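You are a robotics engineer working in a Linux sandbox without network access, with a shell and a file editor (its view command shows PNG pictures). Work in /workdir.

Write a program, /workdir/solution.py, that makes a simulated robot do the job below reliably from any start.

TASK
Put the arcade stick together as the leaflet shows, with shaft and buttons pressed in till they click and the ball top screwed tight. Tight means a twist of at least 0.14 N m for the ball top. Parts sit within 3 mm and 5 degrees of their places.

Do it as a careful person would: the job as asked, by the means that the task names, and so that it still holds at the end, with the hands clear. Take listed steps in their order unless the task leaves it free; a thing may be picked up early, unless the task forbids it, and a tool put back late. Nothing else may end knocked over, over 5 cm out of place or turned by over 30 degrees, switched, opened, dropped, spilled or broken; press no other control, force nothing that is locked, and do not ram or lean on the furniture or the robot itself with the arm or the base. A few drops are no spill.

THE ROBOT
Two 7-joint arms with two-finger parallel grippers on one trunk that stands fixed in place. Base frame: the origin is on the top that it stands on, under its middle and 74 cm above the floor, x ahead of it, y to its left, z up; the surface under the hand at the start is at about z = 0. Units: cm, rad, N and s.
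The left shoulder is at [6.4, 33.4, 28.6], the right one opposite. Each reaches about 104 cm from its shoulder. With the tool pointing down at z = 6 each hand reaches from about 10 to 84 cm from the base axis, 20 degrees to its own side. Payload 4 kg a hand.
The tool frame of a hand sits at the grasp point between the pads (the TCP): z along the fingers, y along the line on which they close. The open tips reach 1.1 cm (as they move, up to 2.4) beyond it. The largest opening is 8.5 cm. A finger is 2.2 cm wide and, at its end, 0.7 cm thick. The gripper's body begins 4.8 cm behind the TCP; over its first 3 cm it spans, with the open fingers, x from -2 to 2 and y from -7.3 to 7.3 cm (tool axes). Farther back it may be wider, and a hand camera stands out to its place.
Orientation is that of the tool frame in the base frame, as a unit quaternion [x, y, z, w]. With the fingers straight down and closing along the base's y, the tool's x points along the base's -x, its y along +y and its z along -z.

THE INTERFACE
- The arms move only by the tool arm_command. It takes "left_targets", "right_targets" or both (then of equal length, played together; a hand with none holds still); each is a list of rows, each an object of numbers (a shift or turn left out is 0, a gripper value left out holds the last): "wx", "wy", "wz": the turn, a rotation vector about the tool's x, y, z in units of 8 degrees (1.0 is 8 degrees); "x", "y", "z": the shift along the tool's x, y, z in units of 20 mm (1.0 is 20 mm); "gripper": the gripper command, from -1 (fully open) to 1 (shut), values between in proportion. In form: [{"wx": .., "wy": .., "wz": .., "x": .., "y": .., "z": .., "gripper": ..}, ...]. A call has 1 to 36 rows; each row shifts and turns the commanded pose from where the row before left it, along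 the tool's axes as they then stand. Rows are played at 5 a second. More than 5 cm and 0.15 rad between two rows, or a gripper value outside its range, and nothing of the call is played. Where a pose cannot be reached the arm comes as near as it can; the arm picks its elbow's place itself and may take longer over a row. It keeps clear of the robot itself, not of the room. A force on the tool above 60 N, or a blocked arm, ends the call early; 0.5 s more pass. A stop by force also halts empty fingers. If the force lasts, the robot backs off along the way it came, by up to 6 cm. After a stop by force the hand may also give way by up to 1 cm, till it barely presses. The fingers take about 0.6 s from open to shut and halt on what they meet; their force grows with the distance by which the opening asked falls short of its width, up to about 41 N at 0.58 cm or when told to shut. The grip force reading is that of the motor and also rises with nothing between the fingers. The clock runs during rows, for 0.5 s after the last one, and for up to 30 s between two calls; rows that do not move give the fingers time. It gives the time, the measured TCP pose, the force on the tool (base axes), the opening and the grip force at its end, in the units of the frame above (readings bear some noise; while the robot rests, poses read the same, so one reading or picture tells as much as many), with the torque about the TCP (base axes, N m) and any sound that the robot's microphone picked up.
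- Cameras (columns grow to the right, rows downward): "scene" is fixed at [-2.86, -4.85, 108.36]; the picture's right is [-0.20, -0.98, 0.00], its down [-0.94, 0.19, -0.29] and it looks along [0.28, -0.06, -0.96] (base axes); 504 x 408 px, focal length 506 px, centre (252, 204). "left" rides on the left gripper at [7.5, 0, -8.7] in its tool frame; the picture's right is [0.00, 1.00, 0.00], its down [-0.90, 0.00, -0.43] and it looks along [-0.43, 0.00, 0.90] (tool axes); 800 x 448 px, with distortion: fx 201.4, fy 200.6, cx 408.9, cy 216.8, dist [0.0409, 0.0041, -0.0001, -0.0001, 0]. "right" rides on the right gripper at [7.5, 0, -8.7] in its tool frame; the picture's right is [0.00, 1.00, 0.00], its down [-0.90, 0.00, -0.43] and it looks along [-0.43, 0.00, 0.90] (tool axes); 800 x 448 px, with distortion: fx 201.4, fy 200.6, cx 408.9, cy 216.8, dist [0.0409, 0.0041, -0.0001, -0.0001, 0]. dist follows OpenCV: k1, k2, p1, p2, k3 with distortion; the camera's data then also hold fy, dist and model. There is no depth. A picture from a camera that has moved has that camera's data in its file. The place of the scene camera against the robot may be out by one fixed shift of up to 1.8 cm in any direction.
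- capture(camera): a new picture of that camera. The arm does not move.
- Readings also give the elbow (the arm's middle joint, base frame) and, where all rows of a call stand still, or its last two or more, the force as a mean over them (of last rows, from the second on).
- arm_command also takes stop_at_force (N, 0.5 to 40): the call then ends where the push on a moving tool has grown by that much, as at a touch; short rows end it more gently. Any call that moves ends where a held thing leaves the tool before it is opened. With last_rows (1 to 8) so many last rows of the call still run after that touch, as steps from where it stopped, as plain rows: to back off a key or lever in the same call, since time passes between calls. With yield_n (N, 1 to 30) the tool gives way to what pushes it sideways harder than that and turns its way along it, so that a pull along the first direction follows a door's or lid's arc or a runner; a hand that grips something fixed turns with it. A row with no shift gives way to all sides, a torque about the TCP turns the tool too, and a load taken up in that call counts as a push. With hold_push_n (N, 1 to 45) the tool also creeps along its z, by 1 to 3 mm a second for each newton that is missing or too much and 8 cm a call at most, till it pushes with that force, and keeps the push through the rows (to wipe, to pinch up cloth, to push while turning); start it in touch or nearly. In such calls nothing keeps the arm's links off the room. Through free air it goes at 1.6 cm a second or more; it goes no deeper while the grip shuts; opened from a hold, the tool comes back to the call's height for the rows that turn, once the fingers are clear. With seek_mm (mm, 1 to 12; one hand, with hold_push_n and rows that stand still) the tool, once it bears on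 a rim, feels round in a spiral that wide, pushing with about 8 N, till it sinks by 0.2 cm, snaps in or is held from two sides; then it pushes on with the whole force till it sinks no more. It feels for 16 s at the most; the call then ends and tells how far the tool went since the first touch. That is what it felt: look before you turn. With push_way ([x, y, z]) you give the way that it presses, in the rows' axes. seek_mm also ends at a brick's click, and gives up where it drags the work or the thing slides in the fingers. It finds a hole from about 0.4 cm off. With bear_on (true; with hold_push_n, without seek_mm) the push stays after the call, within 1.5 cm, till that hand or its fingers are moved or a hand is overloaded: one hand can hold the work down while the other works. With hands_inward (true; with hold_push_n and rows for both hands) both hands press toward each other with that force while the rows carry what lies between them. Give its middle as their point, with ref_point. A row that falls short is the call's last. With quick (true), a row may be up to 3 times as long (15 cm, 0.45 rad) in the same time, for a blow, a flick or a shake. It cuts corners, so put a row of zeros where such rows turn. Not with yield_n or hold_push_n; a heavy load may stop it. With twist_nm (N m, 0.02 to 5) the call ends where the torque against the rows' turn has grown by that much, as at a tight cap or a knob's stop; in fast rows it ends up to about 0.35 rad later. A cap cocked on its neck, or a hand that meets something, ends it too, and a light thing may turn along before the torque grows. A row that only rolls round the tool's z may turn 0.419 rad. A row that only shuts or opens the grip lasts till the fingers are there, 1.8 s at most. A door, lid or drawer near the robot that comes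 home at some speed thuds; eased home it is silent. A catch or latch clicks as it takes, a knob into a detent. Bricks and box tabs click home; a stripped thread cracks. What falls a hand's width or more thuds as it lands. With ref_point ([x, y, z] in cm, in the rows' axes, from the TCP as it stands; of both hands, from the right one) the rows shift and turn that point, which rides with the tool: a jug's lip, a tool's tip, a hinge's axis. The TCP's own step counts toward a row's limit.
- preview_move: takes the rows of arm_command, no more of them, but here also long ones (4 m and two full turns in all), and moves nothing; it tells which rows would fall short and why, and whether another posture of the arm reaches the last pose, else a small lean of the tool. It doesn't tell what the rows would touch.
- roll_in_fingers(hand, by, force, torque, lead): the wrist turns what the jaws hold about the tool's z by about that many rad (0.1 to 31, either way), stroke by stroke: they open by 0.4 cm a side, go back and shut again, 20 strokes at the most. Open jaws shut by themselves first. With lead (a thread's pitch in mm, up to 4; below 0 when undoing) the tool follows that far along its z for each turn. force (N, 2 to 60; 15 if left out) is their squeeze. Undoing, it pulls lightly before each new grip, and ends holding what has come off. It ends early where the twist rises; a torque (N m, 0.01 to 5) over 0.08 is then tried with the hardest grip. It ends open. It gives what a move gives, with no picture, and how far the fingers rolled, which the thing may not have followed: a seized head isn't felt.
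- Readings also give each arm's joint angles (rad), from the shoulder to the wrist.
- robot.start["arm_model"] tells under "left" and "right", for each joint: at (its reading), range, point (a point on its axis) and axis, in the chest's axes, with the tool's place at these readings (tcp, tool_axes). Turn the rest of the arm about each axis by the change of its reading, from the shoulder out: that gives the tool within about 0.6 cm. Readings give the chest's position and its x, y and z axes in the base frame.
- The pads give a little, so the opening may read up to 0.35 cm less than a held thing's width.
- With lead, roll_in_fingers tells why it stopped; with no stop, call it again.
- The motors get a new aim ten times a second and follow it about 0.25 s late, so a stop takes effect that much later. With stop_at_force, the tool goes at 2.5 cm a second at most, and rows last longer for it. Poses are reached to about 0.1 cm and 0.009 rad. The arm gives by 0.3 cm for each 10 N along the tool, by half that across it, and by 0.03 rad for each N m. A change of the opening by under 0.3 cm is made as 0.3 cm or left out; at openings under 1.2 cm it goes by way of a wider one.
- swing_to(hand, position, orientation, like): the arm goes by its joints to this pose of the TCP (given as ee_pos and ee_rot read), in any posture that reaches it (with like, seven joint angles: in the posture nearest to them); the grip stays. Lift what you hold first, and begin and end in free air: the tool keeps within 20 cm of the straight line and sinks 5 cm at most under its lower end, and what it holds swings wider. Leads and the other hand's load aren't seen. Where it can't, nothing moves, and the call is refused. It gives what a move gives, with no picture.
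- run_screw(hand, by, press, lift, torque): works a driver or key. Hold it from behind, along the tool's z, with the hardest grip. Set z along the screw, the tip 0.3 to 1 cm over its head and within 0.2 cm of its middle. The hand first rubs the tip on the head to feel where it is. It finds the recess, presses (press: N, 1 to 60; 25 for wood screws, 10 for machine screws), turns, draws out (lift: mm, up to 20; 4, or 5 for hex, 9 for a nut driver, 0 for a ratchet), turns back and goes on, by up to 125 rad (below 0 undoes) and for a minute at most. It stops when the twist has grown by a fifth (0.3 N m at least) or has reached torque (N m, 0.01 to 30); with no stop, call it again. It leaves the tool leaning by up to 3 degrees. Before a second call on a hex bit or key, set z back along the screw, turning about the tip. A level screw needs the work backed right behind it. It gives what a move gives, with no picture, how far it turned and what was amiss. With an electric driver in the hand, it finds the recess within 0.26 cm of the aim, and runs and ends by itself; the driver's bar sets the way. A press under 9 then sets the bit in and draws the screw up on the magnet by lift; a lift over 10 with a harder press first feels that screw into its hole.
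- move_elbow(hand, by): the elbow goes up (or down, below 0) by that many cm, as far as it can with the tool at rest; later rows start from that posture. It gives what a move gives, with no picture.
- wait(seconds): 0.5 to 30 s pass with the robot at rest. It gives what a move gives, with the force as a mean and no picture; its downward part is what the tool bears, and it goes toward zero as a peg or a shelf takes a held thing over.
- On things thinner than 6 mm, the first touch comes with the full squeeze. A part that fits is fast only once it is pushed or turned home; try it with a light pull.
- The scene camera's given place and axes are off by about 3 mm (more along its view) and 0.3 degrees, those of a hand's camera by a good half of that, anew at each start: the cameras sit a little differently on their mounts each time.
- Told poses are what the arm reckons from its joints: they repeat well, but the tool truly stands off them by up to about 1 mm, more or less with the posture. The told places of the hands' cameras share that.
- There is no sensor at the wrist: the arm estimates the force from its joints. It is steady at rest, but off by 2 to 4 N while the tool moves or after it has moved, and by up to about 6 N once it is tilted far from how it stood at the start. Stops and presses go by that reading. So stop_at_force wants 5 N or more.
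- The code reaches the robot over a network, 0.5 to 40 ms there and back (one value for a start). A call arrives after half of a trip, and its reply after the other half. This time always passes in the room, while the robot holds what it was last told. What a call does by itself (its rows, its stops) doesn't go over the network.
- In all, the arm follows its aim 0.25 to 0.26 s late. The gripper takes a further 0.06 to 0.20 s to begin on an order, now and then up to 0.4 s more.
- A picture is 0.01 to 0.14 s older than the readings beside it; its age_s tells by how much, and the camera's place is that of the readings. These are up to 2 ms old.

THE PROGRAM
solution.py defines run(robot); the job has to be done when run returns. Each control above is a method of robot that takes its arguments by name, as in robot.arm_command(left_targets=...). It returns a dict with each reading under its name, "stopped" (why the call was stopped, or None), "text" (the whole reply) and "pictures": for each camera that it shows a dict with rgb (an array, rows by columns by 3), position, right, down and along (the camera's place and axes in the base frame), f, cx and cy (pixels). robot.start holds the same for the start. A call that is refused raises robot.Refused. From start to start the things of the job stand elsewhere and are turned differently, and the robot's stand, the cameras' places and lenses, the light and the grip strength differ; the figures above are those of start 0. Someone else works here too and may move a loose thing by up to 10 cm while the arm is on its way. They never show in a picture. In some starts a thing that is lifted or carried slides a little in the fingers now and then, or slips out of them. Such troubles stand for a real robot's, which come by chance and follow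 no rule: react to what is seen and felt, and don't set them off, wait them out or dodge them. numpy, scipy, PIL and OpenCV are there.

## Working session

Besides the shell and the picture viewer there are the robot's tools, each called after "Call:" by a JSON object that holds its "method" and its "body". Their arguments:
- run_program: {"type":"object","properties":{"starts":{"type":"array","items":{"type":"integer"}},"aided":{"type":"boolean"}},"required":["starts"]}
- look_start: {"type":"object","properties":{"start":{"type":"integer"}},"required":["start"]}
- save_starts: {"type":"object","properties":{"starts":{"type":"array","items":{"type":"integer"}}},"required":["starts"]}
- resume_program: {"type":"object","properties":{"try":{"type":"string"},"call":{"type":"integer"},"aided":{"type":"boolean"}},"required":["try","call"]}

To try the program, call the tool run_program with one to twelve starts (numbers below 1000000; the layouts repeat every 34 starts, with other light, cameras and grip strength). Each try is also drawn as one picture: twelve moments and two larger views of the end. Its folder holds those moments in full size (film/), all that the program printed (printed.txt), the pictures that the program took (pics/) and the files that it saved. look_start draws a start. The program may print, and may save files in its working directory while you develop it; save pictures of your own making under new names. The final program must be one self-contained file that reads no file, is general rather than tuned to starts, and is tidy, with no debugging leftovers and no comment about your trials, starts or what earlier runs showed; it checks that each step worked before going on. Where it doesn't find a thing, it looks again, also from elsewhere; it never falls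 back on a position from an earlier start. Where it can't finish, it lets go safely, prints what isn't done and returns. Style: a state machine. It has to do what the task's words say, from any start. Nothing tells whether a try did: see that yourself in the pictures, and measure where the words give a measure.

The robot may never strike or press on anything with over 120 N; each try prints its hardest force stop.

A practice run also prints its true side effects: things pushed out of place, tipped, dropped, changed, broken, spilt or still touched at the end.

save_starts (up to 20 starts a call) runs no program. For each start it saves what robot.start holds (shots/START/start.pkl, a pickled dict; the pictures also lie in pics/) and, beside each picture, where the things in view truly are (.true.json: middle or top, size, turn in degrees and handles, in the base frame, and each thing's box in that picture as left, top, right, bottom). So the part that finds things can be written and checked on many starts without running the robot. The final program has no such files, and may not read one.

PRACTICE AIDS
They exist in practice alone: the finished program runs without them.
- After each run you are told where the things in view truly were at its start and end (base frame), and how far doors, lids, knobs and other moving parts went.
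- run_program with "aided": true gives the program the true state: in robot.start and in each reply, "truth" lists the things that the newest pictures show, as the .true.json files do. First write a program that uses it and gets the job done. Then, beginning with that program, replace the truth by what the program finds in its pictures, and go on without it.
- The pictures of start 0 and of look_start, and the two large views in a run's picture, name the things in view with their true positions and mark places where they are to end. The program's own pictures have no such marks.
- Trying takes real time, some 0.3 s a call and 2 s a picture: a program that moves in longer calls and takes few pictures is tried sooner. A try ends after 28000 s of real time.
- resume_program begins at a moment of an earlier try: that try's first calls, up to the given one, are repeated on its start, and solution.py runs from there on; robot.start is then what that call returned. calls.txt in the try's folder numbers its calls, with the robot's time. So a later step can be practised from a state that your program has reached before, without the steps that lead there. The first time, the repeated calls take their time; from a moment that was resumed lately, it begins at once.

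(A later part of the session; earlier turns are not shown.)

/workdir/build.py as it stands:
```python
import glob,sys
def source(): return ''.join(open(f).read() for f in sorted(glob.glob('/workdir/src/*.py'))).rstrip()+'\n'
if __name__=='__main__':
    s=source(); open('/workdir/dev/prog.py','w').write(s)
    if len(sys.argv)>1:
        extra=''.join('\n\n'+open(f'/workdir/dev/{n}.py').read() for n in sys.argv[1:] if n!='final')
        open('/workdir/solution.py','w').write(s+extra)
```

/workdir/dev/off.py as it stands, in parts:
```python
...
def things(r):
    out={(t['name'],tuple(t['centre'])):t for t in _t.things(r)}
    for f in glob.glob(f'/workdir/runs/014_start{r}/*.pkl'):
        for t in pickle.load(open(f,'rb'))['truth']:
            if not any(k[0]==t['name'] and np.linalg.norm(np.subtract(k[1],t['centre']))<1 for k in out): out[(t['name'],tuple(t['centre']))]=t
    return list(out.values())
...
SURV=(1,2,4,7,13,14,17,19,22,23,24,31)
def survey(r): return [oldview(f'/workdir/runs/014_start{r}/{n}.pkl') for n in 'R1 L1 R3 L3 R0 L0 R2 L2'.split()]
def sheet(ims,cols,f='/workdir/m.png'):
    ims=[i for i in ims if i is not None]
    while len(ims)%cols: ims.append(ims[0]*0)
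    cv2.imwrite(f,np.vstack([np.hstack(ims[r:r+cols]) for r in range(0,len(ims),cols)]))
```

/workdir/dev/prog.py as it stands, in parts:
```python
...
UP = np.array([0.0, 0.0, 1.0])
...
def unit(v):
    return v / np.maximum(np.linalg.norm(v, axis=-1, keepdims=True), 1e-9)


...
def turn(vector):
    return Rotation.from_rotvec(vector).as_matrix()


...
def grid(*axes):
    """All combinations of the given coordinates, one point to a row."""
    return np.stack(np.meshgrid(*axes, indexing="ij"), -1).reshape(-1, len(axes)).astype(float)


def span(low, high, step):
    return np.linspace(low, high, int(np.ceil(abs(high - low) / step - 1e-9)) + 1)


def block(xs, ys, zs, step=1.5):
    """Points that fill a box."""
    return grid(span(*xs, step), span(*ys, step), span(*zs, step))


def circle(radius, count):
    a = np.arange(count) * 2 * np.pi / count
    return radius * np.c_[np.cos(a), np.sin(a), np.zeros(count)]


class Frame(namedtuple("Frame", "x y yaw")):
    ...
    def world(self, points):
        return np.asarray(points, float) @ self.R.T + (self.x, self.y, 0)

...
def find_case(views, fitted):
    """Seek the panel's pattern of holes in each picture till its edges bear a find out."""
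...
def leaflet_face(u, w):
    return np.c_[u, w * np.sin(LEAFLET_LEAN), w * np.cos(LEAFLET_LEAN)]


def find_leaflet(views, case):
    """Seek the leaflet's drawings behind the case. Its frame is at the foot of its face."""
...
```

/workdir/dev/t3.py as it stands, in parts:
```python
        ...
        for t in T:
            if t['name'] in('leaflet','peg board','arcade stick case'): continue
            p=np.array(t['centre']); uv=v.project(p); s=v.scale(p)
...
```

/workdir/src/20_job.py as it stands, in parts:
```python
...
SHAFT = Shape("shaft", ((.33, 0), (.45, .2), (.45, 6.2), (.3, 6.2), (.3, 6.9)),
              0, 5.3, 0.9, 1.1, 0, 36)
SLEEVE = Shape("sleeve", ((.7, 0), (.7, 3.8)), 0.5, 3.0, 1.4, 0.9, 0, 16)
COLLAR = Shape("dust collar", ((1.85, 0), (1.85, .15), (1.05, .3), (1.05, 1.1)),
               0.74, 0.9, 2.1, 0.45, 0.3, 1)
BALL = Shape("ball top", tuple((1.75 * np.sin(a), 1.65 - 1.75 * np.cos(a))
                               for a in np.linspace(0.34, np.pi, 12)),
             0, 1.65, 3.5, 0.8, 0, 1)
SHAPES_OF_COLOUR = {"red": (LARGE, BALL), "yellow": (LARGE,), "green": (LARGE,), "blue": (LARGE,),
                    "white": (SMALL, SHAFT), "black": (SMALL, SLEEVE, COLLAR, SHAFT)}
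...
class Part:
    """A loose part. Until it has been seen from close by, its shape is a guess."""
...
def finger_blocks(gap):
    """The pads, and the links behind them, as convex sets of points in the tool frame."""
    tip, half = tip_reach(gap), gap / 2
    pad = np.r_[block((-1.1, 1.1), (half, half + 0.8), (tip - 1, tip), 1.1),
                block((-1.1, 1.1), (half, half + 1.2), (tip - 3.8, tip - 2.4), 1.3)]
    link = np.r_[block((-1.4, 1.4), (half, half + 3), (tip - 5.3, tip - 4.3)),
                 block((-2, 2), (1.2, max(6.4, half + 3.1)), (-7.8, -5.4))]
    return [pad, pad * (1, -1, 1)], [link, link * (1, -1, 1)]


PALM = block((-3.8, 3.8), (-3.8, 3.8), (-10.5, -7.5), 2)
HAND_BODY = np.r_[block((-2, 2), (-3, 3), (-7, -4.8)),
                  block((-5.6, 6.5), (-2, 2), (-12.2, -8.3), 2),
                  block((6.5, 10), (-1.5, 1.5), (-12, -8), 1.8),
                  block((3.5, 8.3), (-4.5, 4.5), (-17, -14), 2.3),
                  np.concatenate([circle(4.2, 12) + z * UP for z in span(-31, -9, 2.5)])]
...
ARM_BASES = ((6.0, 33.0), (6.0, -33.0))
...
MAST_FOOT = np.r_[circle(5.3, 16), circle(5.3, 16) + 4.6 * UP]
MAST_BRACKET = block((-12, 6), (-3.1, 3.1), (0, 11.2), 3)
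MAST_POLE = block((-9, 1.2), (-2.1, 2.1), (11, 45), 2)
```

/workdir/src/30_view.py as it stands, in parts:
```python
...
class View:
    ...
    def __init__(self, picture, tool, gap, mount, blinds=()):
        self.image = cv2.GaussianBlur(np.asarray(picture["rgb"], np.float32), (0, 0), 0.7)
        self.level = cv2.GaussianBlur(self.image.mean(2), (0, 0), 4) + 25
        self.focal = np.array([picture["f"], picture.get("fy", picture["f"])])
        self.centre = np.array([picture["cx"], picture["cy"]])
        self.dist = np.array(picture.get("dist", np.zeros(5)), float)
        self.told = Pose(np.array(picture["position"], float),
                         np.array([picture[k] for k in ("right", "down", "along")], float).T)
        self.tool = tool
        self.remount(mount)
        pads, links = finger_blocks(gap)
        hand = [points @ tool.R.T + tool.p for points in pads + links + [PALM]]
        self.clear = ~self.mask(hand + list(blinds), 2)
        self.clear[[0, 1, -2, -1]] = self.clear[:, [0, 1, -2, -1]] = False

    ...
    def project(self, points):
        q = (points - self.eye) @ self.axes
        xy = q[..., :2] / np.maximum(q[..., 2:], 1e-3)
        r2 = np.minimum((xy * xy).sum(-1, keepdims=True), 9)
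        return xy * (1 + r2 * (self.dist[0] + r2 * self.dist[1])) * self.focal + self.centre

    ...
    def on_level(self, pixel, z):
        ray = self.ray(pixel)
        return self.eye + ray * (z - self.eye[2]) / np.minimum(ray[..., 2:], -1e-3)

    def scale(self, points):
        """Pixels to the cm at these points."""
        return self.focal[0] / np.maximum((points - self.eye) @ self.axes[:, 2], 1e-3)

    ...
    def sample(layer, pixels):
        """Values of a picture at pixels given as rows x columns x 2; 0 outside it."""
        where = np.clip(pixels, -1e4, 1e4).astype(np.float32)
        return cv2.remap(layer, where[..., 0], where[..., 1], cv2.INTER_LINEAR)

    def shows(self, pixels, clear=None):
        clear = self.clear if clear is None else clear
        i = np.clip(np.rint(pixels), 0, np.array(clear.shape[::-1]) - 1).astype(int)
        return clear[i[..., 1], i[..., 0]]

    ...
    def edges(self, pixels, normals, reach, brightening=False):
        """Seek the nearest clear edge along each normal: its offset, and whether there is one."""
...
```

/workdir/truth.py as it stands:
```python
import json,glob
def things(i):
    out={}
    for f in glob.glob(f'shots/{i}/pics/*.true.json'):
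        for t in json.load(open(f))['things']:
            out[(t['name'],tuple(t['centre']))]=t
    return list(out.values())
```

View /workdir/m.png

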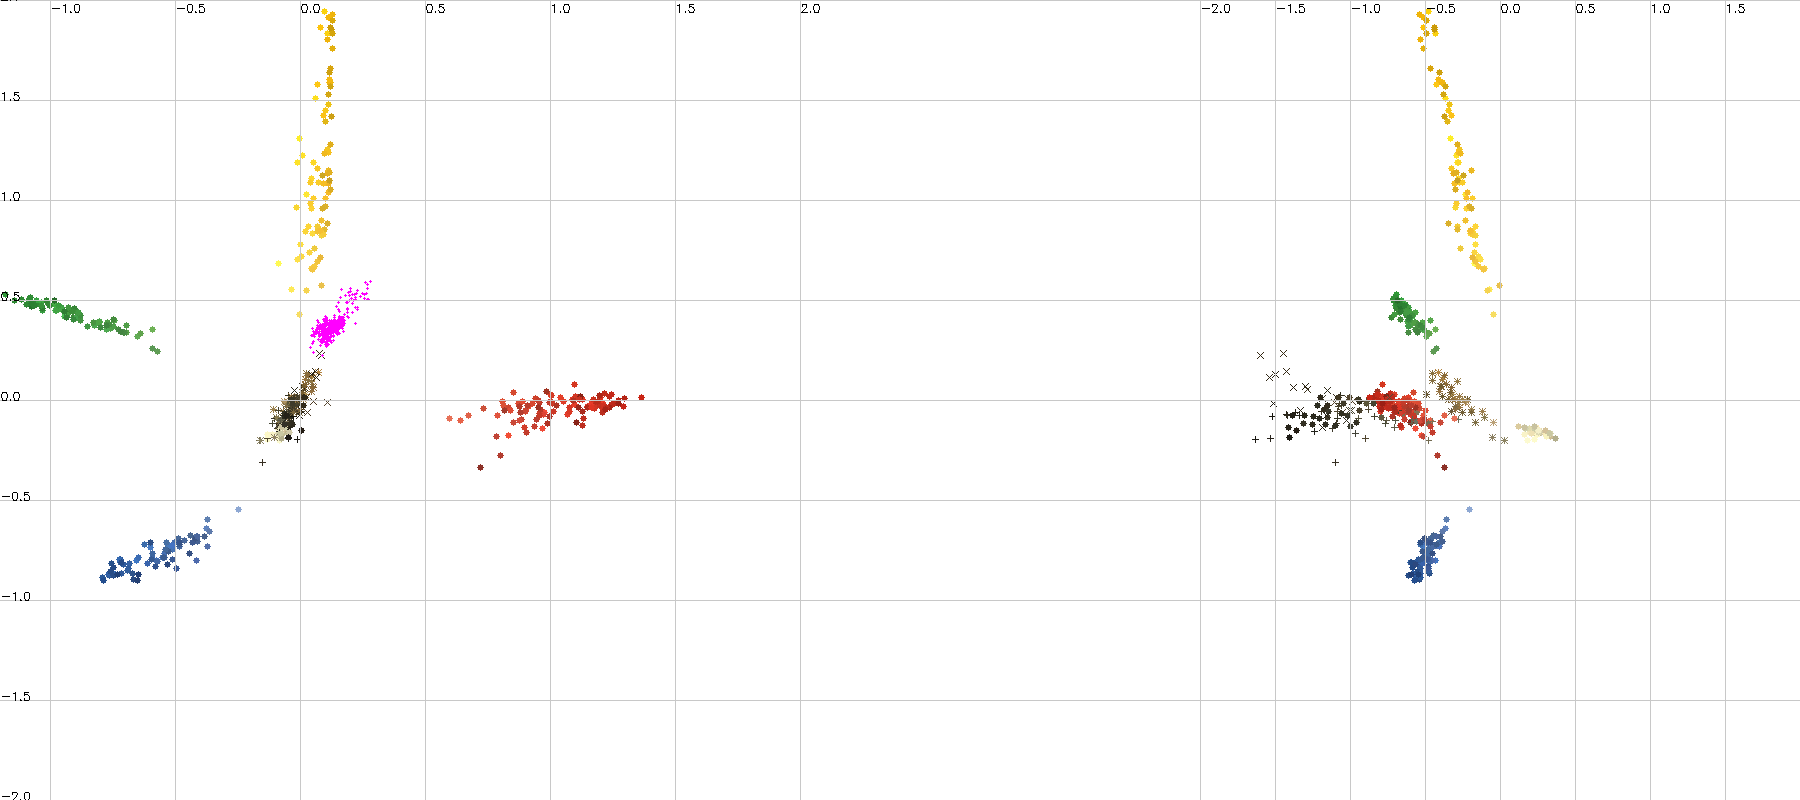

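View /workdir/m0.png

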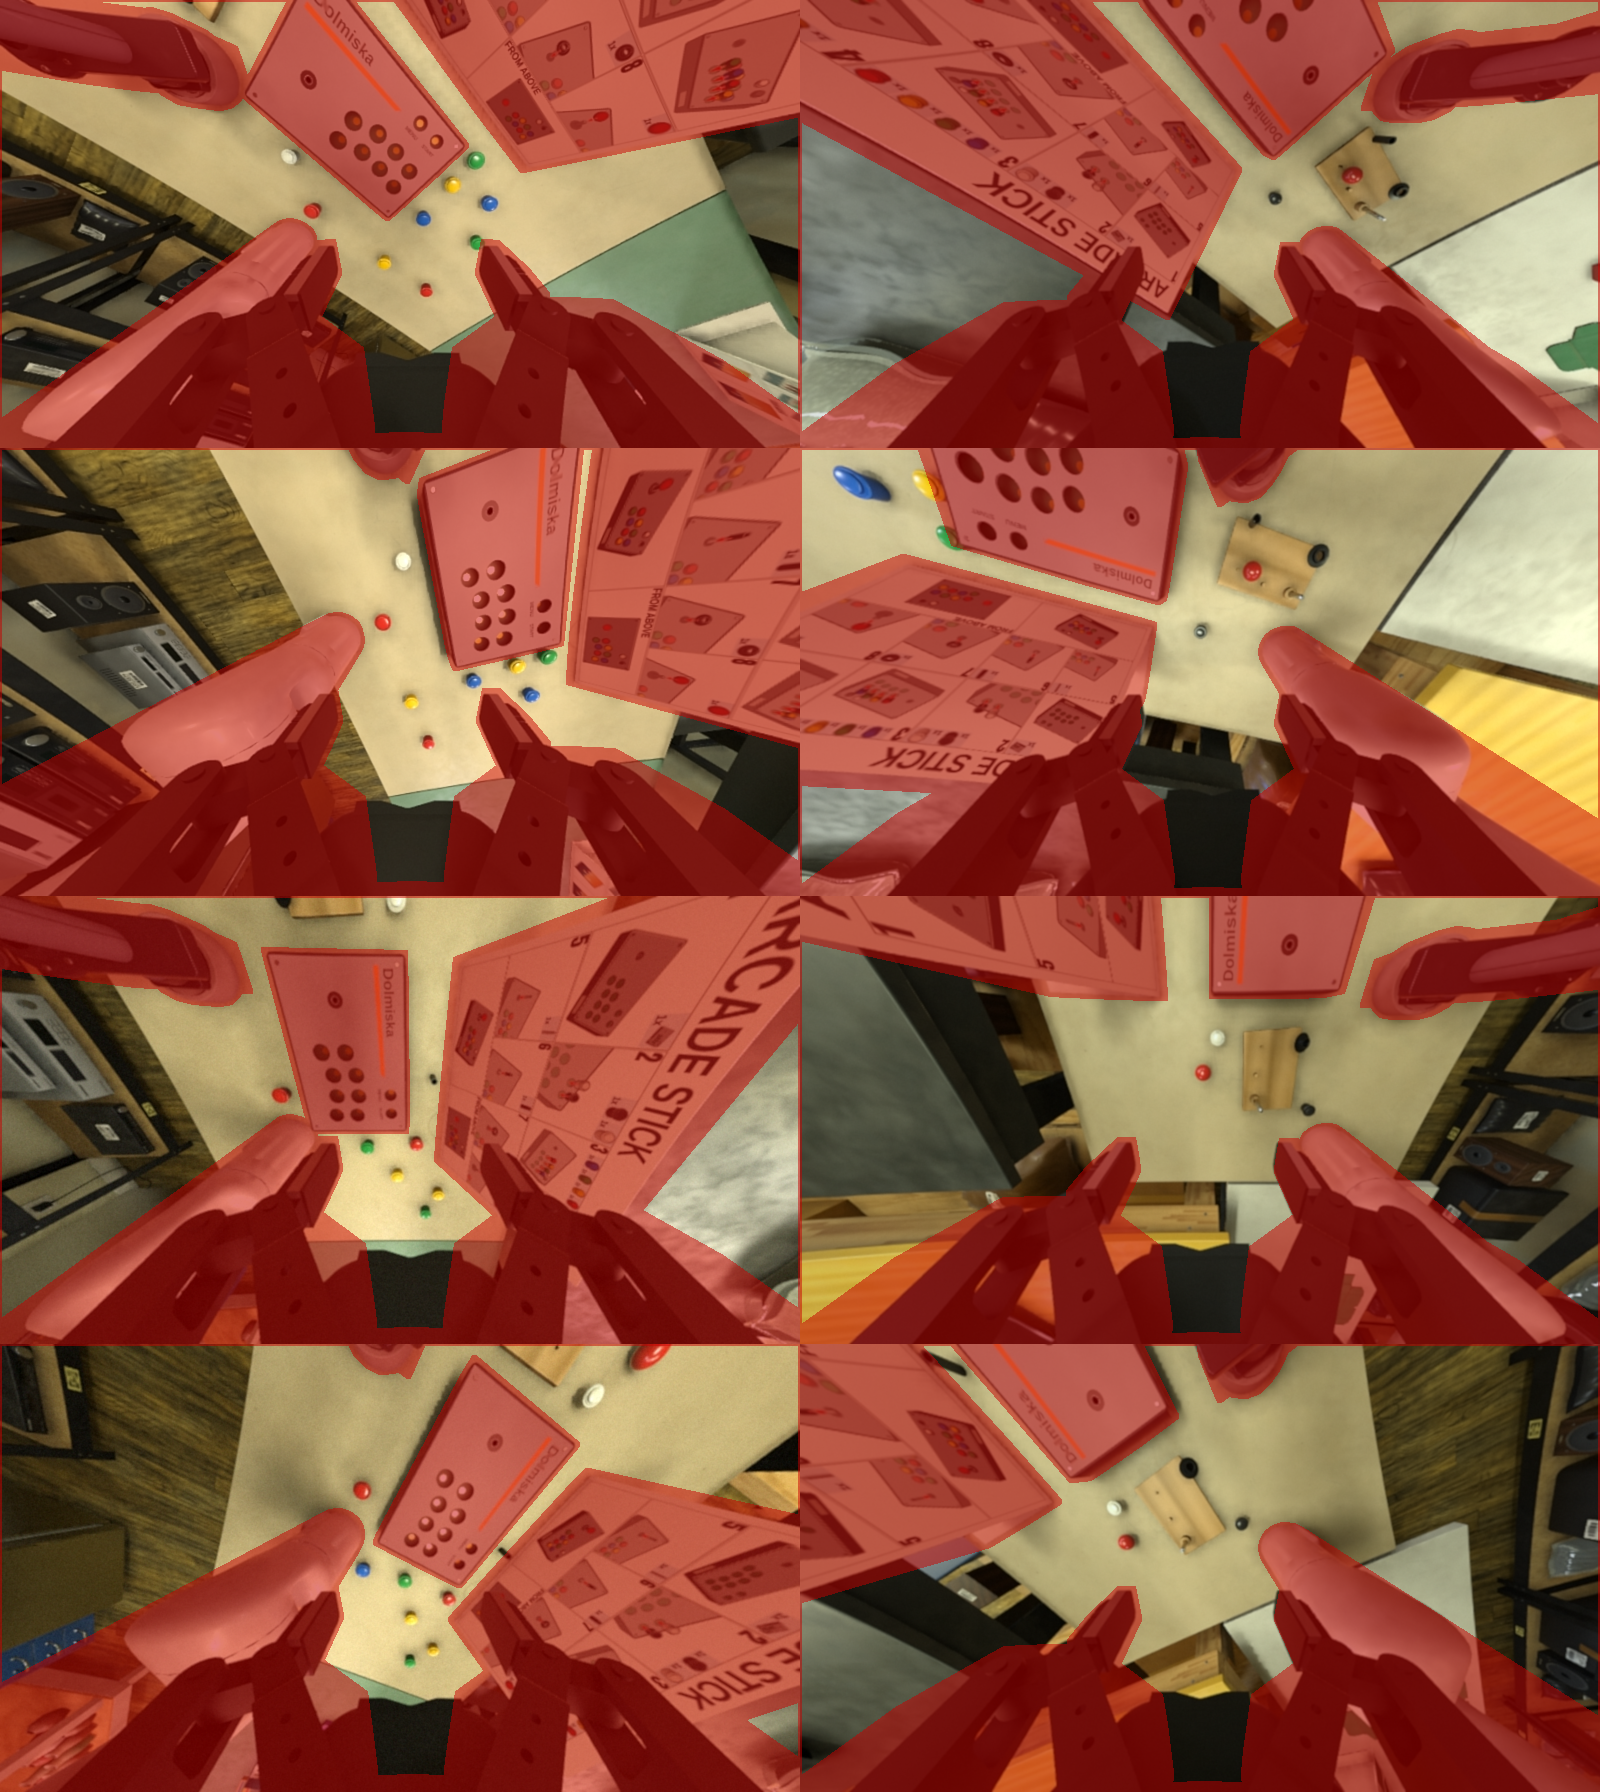

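```bash
cd /workdir; python - <<'E'
s=open('src/20_job.py').read()
s=s.replace("PALM = block((-3.8, 3.8), (-3.8, 3.8), (-10.5, -7.5), 2)","PALM = block((-3.8, 3.8), (-3.8, 3.8), (-10.5, -7.2), 1.9)")
s=s.replace("block((-2, 2), (1.2, max(6.4, half + 3.1)), (-7.8, -5.4))]","block((-2, 2), (1.2, max(6.4, half + 3.1)), (-7.8, -5.4))]")
open('src/20_job.py','w').write(s)
s=open('src/30_view.py').read()
s=s.replace("for points in pads + links + [PALM]]","for points in pads + links + [np.r_[PALM, HAND_BODY[:40]]]]")
s=s.replace("for points in pads + links + [np.r_[PALM, HAND_BODY[:40]]]]","for points in pads + links + [PALM]]")
open('src/30_view.py','w').write(s)
s=open('src/20_job.py').read()
s=s.replace("PALM = block((-3.8, 3.8), (-3.8, 3.8), (-10.5, -7.2), 1.9)","PALM = np.r_[block((-2, 2), (-3, 3), (-7, -5.4)), block((-3.8, 3.8), (-3.8, 3.8), (-10.5, -7), 1.9)]")
s=s.replace("""HAND_BODY = np.r_[block((-2, 2), (-3, 3), (-7, -4.8)),
                  block(""","""HAND_BODY = np.r_[PALM, block(""")
open('src/20_job.py','w').write(s)
E
cat > src/50_parts.py <<'E'
# ------------------------------------------------------------- finding parts

Spot = namedtuple("Spot", "colour middle area weight")


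def tints(rgb):
    """Red over green, green over blue, and brightness, all as logarithms."""
    return np.log(rgb + 8.0) @ np.array([[1, 0, 1 / 3], [-1, 1, 1 / 3], [0, -1, 1 / 3]], np.float32)


def colour_masks(rg, gb, light):
    """Which colour the tints stand for, when taken against the ground a part stands on."""
    masks = {"red": (rg > 0.45) & (gb < 0.5), "green": (rg < -0.35) & (gb > 0.05),
             "blue": (rg < -0.2) & (gb < -0.42), "yellow": (gb > 0.45) & (np.abs(rg) < 0.22) & (light > -1)}
    plain = (np.abs(rg) < 0.33) & (gb > -0.42) & (gb < 0.35)
    masks["black"] = plain & (light < -0.5)
    masks["white"] = plain & (light > 0.07) & (gb < -0.07)
    return masks


def find_spots(view, clear, ground, level=0.0):
    """Patches of a part's colour and size that lie on the ground, whose tint is given."""
    width = int(9 * view.focal[0] / (view.eye[2] - level)) | 1
    tint = tints(view.image)
    like_ground = ((np.abs(tint[..., 0] - ground[0] - 0.06) < 0.17) & (np.abs(tint[..., 1] - ground[1] - 0.08) < 0.24)
                   & (tint[..., 2] > ground[2] - 1.0) & clear)
    grey = np.where(like_ground, tint[..., 2], ground[2])
    around = cv2.medianBlur(np.uint8(grey * 44), min(width, 99)) / 44 + 0.01
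    spots = []
    for colour, mask in colour_masks(tint[..., 0] - ground[0], tint[..., 1] - ground[1], tint[..., 2] - around).items():
        mask = cv2.morphologyEx(np.uint8(mask & clear), cv2.MORPH_OPEN, np.ones((2, 2), np.uint8))
        mask = cv2.morphologyEx(mask, cv2.MORPH_CLOSE, np.ones((3, 3), np.uint8))
        for contour in cv2.findContours(mask, cv2.RETR_EXTERNAL, cv2.CHAIN_APPROX_NONE)[0]:
            if len(contour) < 10:
                continue
            rim = view.on_level(cv2.convexHull(contour)[:, 0], level + 1.6)
            middle = (rim.min(0) + rim.max(0)) / 2
            steep = unit(view.eye - middle)[2]
            area = cv2.contourArea(rim[:, :2].astype(np.float32)) * steep
            length = 2 * np.linalg.norm(rim - middle, axis=1).max()
            if steep < 0.55 or not 0.9 < area < 17 or length > 8.5:
                continue
            ring = view.project(middle + circle(length / 2 + 1.0, 32))
            shown = view.shows(ring, clear)
            if shown.sum() >= 8 and view.shows(ring, like_ground).sum() > 0.7 * shown.sum():
                spots.append(Spot(colour, middle, area, steep ** 2 * shown.mean()))
    return spots


def axes_about(z, toward=(0.3, 0.5, 0.8)):
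    """Right-handed axes with this z, and x as near to a direction as can be."""
    y = unit(np.cross(z, np.asarray(toward) + 1e-6))
    return np.c_[np.cross(y, z), y, z]


def outline(shape, foot, axis, eye):
    """The edges of a part that an eye sees: points, tangents, and weights (1 on the silhouette)."""
    if shape is BALL:
        centre = foot + axis * shape.grip
        share = shape.radius / np.linalg.norm(eye - centre)
        spokes = circle(1, 48) @ axes_about(unit(eye - centre)).T
        points = centre + (eye - centre) * share ** 2 + spokes * shape.radius * np.sqrt(1 - share ** 2)
        return points, np.cross(unit(eye - centre), spokes), np.ones(48)
    axes = axes_about(axis, eye - foot)
    eye = (eye - foot) @ axes
    rings = list(shape.profile) + [(shape.bore, z) for z in (0, shape.height) if shape.bore]
    spokes = [circle(1, int(8 + 20 * r)) for r, _ in rings]
    points = [r * s + z * UP for (r, z), s in zip(rings, spokes)]
    tangents = [np.cross(UP, s) for s in spokes]
    for (r0, z0), (r1, z1) in zip(shape.profile, shape.profile[1:]):
        facing = r0 / max(eye[0], 1e-6)
        if z1 - z0 > 0.5 and facing < 1:
            for side in (-1, 1):
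                heights = span(z0 + 0.15, z1 - 0.15, 0.2)
                points.append(grid([r0 * facing], [side * r0 * np.sqrt(1 - facing ** 2)], heights))
                tangents.append(np.tile(UP, (len(heights), 1)))
    sight = axes_about(unit(eye - shape.height / 2 * UP))

    def flat(p):
        q = (eye - p) @ sight
        return (q[:, :2] / q[:, 2:] * np.linalg.norm(eye) * 20 + 100).astype(np.int32).clip(0, 199)

    body = np.zeros((200, 200), np.uint8)
    for low, high in zip(points, points[1:len(shape.profile)]):
        cv2.fillConvexPoly(body, cv2.convexHull(flat(np.r_[low, high])), 1)
    points, tangents = np.concatenate(points), np.concatenate(tangents)
    at = flat(points)
    inner = cv2.erode(body, np.ones((3, 3), np.uint8))[at[:, 1], at[:, 0]] > 0
    way = points[:, None] + np.geomspace(0.1, 4, 22)[:, None] * unit(eye - points)[:, None]
    radii, heights = np.array(shape.profile).T
    off_axis = np.hypot(way[..., 0], way[..., 1])
    hidden = ((off_axis < np.interp(way[..., 2], heights, radii, 0, 0) - 0.01) & (off_axis > shape.bore)).any(1)
    return foot + points[~hidden] @ axes.T, tangents[~hidden] @ axes.T, np.where(inner, 0.15, 1)[~hidden]


class EdgeMaps:
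    """How near each pixel of a window is to a thin edge, for eight directions of edge."""

    def __init__(self, view, middle, radius):
        size = np.array(view.image.shape[1::-1])
        centre, half = view.project(middle), min(radius * 1.3 * view.scale(middle), 160)
        self.low = np.clip(centre - half, 0, size - 8).astype(int)
        high = np.clip(centre + half, self.low + 8, size).astype(int)
        window = np.s_[self.low[1]:high[1], self.low[0]:high[0]]
        image = cv2.GaussianBlur(view.image[window], (0, 0), 0.7)
        gx, gy = (cv2.Sobel(image, -1, *order) / 8 for order in ((1, 0), (0, 1)))
        xx, xy, yy = (gx * gx).mean(2), (gx * gy).mean(2), (gy * gy).mean(2)
        heading = 0.5 * np.arctan2(2 * xy, xx - yy)
        slope = np.sqrt(xx + yy)
        pixels = np.dstack(np.meshgrid(*map(np.arange, slope.shape[::-1])))
        step = np.dstack([np.cos(heading), np.sin(heading)])
        ridge = slope >= np.maximum(view.sample(slope, pixels + step), view.sample(slope, pixels - step))
        strength = (slope / view.level[window]) ** 2
        thin = ridge * strength / (strength + 0.025 ** 2)
        self.maps = np.array([np.minimum(3.2 * cv2.GaussianBlur(
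            np.float32(thin * np.cos(heading - k * np.pi / 8) ** 12), (0, 0), 1.3), 1) for k in range(8)])
        self.clear = view.clear[window]
        self.view = view

    def scores(self, shape, feet, axis):
        """How well the part's outline meets edges, for each of several places of its foot."""
        view, foot = self.view, feet.mean(0)
        points, tangents, weights = outline(shape, foot, axis, view.eye)
        pixels, normals = view.normals(points, tangents)
        heading = np.rint(np.arctan2(normals[:, 1], normals[:, 0]) * 8 / np.pi).astype(int) % 8
        half = axis * shape.height / 2
        size = view.scale(feet + half) / view.scale(foot + half)
        at = view.project(feet + half)[:, None] + size[:, None, None] * (pixels - view.project(foot + half))
        at = np.rint(at - self.low).astype(int)
        x, y = at[..., 0].clip(0, self.clear.shape[1] - 1), at[..., 1].clip(0, self.clear.shape[0] - 1)
        shown = self.clear[y, x] & (x == at[..., 0]) & (y == at[..., 1])
        return (np.where(shown, self.maps[heading, y, x], 0.4) @ weights) / weights.sum()


def refine(views, part, axes, spread, reaches=(2.5, 1.5, 1.5)):
    """Lay a part's outline onto pictures, shifting and turning it along some axes within a spread."""
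    shape, pivot = part.shape, part.foot + part.axis * part.shape.grip
    x = np.zeros(6)

    def moved(points, x):
        return (points - pivot) @ turn(axes @ x[3:]).T + pivot + axes @ x[:3]

    def errors(x):
        return np.concatenate([((view.project(moved(points, x)) - pixels) * normals).sum(1)
                               for view, (points, pixels, normals) in zip(views, seen)])

    for reach in reaches:
        foot, axis = moved(part.foot, x), turn(axes @ x[3:]) @ part.axis
        seen, weights, totals = [], [], []
        for view in views:
            points, tangents, weight = outline(shape, foot, axis, view.eye)
            pixels, normals = view.normals(points, tangents)
            offset, found = view.edges(pixels, normals, reach)
            at_start = (points - pivot - axes @ x[:3]) @ turn(axes @ x[3:]) + pivot
            seen.append((at_start[found], (pixels + offset[:, None] * normals)[found], normals[found]))
            weights.append(weight[found])
            totals.append(max(weight @ view.shows(pixels), 0.4 * weight.sum()))
        weight = np.concatenate(weights)
        for _ in range(3):
            error = errors(x)
            slopes = np.array([errors(x + d) - error for d in np.eye(6) * 1e-3]).T / 1e-3
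            trust = weight / (1 + (error / 0.6) ** 2)
            x -= np.linalg.solve(slopes.T * trust @ slopes + np.diag(spread ** -2.0),
                                 slopes.T * trust @ error + x / spread ** 2)
    met = np.split(weight * np.exp(-(errors(x) / 1.0) ** 2), np.cumsum([len(w) for w in weights])[:-1])
    shares = [m.sum() / total for m, total in zip(met, totals)]
    return Part(shape, part.colour, moved(part.foot, x), turn(axes @ x[3:]) @ part.axis,
                (np.mean(shares) + min(shares)) / 2)


def sag(shape, axis):
    """How far a part with this axis reaches below the middle of its foot."""
    return max(r * np.hypot(axis[0], axis[1]) - z * axis[2] for r, z in shape.profile)


def resting_axes(shape):
    """The ways in which a part can lie, when it doesn't stand."""
    def tilted(degrees, count):
        return list(circle(np.sin(np.radians(degrees)), count) + np.cos(np.radians(degrees)) * UP)

    if shape is BALL:
        return []
    if shape is COLLAR:
        return tilted(25, 12) + tilted(45, 12) + tilted(145, 12) + [-UP]
    if shape is SLEEVE:
        return tilted(90, 30)[:15]
    if shape is SHAFT:
        return tilted(90, 48)
    return tilted(83, 18) + [-UP]


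def search(view, near, colour, shape, axes, level, reach):
    """The best place near a point for each of these axes of a part that rests on a level."""
    maps = EdgeMaps(view, near, reach + max(shape.height / 2, shape.radius) + 1.5)
    steps = span(-reach, reach, 1.2 / view.scale(near))
    finds = []
    for axis in axes:
        lift = level + sag(shape, axis) + axis[2] * shape.height / 2
        middle = view.on_level(view.project(near), lift)
        feet = middle - axis * shape.height / 2 + grid(steps, steps, [0])
        scores = maps.scores(shape, feet, axis)
        finds.append(Part(shape, colour, feet[np.argmax(scores)], axis, scores.max()))
    return finds


STANDING = np.array([1, 1, 1e-3, 1e-4, 1e-4, 1e-4])
LYING = np.array([1, 1, 0.7, 0.3, 0.3, 0.3])


def identify(views, near, colour, levels, reach=1.2, thorough=True):
    """What the thing of this colour near a point is, and how it rests on one of the levels."""
    view, finds = views[-1], []
    for shape in SHAPES_OF_COLOUR[colour]:
        for level in levels if shape is not SHAFT else ():
            find = search(view, near, colour, shape, [UP], level, reach)[0]
            finds.append(refine(views, find, np.eye(3), STANDING))
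    best = max(finds, key=lambda find: find.score)
    if best.score > 0.8 or not thorough:
        return best
    finds = [find for shape in SHAPES_OF_COLOUR[colour]
             for find in search(view, near, colour, shape, resting_axes(shape), min(levels), reach)]
    finds = [refine(views, find, np.eye(3), LYING, (3, 2.5, 1.5, 1.5))
             for find in sorted(finds, key=lambda find: -find.score)[:5]]
    finds = [find for find in finds if find.axis[2] < 0.97 and find.score > best.score + 0.1]
    return max(finds, key=lambda find: find.score, default=best)


E
cat > dev/t4.py <<'E'
from off import *
def solids(c,l):
    return [c.world(block((-15,15),(-10,10),(0,5.8),3)),l.world(np.r_[leaflet_face(*grid(span(-21.3,21.3,3),span(0,30.8,3)).T),block((-21.3,21.3),(-.3,19.7),(0,0),3)]),MAST_FOOT,MAST_BRACKET,MAST_POLE]+[np.concatenate([circle(4.9,16)+(*b,z) for z in span(0,42,3)]) for b in ARM_BASES]
ims=[]
for r in SURV:
    V=survey(r); T=[t for t in things(r) if t['name'] not in('leaflet','peg board','arcade stick case')]; c=find_case(V,()); l=find_leaflet(V[:4],c)
    C=[v.clear&~v.mask(solids(c,l),2) for v in V]
    G=[]
    for k in(0,1):
        S=[]
        for v,cl in list(zip(V,C))[k::2]:
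            uv=v.project(c.world(block((-35,35),(-18,14),(0,0),1))); S.append(tints(v.sample(v.image,uv[None])[0])[v.shows(uv,cl)])
        G.append(np.median(np.concatenate(S),0))
    hits=[[] for t in T]; fp=[]; t0=time.time(); tt=0
    for i,(v,cl) in enumerate(zip(V,C)):
        t0=time.time(); sp=find_spots(v,cl,G[i%2]); tt+=time.time()-t0
        for s in sp:
            p=identify([v],s.middle,s.colour,[0],1.0,False)
            d=[np.linalg.norm((s.middle-t['centre'])[:2]) for t in T]; j=np.argmin(d)
            if d[j]<1.6: hits[j].append('%s%s%.0f'%(s.colour[:3],p.shape.name[:2].upper(),p.score*100))
            else:
                fp.append((s.colour,s.middle[:2].round().tolist(),round(float(s.area),1),round(float(p.score),2),round(float(d[j]),1)))
                uv=v.project(s.middle); im=cv2.resize(cv2.getRectSubPix(v.rgb[:,:,::-1].copy(),(60,60),tuple(uv)),None,fx=2,fy=2); cv2.putText(im,'%s %.1f %.2f'%(s.colour[:3],s.area,p.score),(0,12),0,.4,(255,0,255)); ims.append(im)
    print(r,G,round(tt,2),len(fp))
    if r in(1,7,17,23):
      for t,h in zip(T,hits): print('   ',t['name'][:7],t['centre'][:2],' '.join(h))
    else:
      for t,h in zip(T,hits): 
        if len(h)<2: print('   ',t['name'][:7],t['centre'][:2],' '.join(h))
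sheet(ims[:210],15)
E
python dev/t4.py
```

```text
1 [array([0.12, 0.35, 5.27], dtype=float32), array([0.13, 0.38, 5.25], dtype=float32)] 0.16 18
    shaft s [46.4, 13.1] blaSL78 blaSL63 blaSL83 blaSL92
    dust co [50.1, 21.8] blaDU89 blaDU91 blaDU77 blaDU90
    large a [35.9, -45.4] redBA78 redBA73 redBA78 redBA73
    large a [25.3, -36.7] yelLA68 yelLA71 yelLA72 yelLA61
    large a [15.8, -37.6] greLA75 greLA72 greLA64 greLA61
    large a [44.2, -49.3] bluLA70 bluLA67 bluLA70 bluLA71
    large a [25.9, -48.3] greLA66 greLA63 greLA72 greLA69
    large a [52.9, -34.1] bluLA67 bluLA79
    large a [17.7, -14.1] redBA76 redBA84
    large a [46.5, -33.4] yelLA73 yelLA54 yelLA83
    small a [12.6, -2.5] whiSM58 whiSM63 whiSM69 whiSM65
    small a [25.7, 16.4] blaSM78 blaSM81 blaSM65
    lever s [40.4, 22.5] 
    ball to [32.5, 15.0] redBA96 redBA87 redBA94
2 [array([0.16, 0.39, 5.19], dtype=float32), array([0.15, 0.39, 5.13], dtype=float32)] 0.15 13
    lever s [36.6, 34.8] 
4 [array([0.06, 0.34, 5.25], dtype=float32), array([0.1 , 0.38, 4.94], dtype=float32)] 0.16 6
    lever s [35.1, 39.5] 
7 [array([0.1 , 0.31, 5.23], dtype=float32), array([0.06, 0.3 , 5.09], dtype=float32)] 0.16 11
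    shaft s [2.5, 8.0] blaSL67 blaSL58
    dust co [-5.8, 18.5] blaDU78 blaDU88 blaDU84
    large a [12.7, -24.8] redBA81 redBA82 redLA70 redLA62
    large a [27.8, -39.1] yelLA67 yelLA66 yelLA81 yelLA68
    large a [50.3, -33.1] greLA80 greLA77 greLA87
    large a [37.2, -26.6] bluLA74 bluLA76 bluLA64 bluLA74
    large a [47.1, -13.8] greLA78 greLA64 greLA50
    large a [51.4, -22.9] bluLA77 bluLA69 bluLA51 bluLA71 bluLA74
    large a [38.7, -48.6] redBA84 redBA78 redBA84 redBA77
    large a [43.0, -18.7] yelLA69 yelLA71 yelLA43 yelLA52
    small a [10.9, -13.2] whiSM72 whiSM84
    small a [19.8, 19.7] blaSM63 blaSM83 blaSM69 blaSM51
    lever s [0.9, 21.8] 
    ball to [5.7, 14.5] redBA82 redLA81 redLA72
13 [array([0.13, 0.35, 5.19], dtype=float32), array([0.16, 0.38, 5.18], dtype=float32)] 0.16 18
    lever s [38.0, 30.9] 
14 [array([0.15, 0.38, 5.15], dtype=float32), array([0.13, 0.38, 5.16], dtype=float32)] 0.16 22
    lever s [37.3, 22.0] 
17 [array([0.09, 0.35, 5.17], dtype=float32), array([0.06, 0.35, 5.05], dtype=float32)] 0.13 22
    shaft s [38.9, -18.3] blaSL55 blaSL61
    dust co [15.4, 9.3] blaSL57 blaDU78
    large a [35.7, -34.6] redBA77 redBA69 redBA79 redBA71
    large a [30.7, -44.6] yelLA65 yelLA74 yelLA68 yelLA62
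    large a [38.6, -58.6] greLA62 greLA48 greLA72 greLA70
    large a [-0.9, -42.5] bluLA63 bluLA65
    large a [23.7, -35.5] greLA66 greLA71 greLA78 greLA62
    large a [14.0, -37.7] bluLA70 bluLA63 bluLA60
    large a [6.7, -21.9] redBA80 redLA76 redBA58 redBA68
    large a [41.9, -51.3] yelLA81 yelLA82 yelLA76 yelLA68
    small a [32.2, 8.2] whiSM59 whiSM74 blaSM55 whiSM55 whiSM62
    small a [11.7, 23.5] blaSM56 blaSM68 blaSM55 blaSM51
    lever s [23.7, 20.9] 
    ball to [35.0, 14.9] redBA73 redBA72 redBA75 redBA69
19 [array([0.13, 0.38, 5.16], dtype=float32), array([0.1 , 0.39, 5.27], dtype=float32)] 0.13 20
    lever s [43.5, 20.4] 
22 [array([0.15, 0.36, 5.1 ], dtype=float32), array([0.15, 0.4 , 5.04], dtype=float32)] 0.13 4
    lever s [30.8, 31.4] 
23 [array([0.11, 0.34, 5.1 ], dtype=float32), array([0.09, 0.34, 5.13], dtype=float32)] 0.13 17
    shaft s [33.5, 36.0] blaSL79 blaSL38 blaSL61 blaSL54
    dust co [57.7, 28.3] blaDU80 blaDU86 blaDU92
    large a [7.8, -21.6] redBA81 redBA84 redLA68 redLA73
    large a [15.4, -15.9] yelLA66 yelLA70
    large a [39.5, -42.5] greLA72 greLA65 greLA79 greLA80
    large a [32.2, -23.5] bluLA75 bluLA73 blaDU57 bluLA79 bluLA66
    large a [39.0, -26.4] greLA71 greLA79 greLA79 greLA77
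    large a [55.9, -31.1] bluLA72 bluLA72 bluLA68
    large a [19.0, -44.0] redBA81 redBA75 redBA80 redBA77
    large a [25.0, -22.7] yelLA71 yelLA65 yelLA65 yelLA58
    small a [29.1, 20.7] whiSM56 whiSM67 whiSM56 whiSM68
    small a [11.3, 5.2] blaSM65 blaSL53 blaSL75
    lever s [41.5, 30.9] 
    ball to [23.5, 20.5] redBA74 redBA75 redBA77 redLA61
24 [array([0.11, 0.33, 5.  ], dtype=float32), array([0.09, 0.38, 4.92], dtype=float32)] 0.12 10
    lever s [32.0, 29.2] 
    sand ti [28.0, -93.0] 
31 [array([0.11, 0.31, 5.04], dtype=float32), array([0.1 , 0.32, 5.1 ], dtype=float32)] 0.13 21
    lever s [40.3, 23.0] 
```

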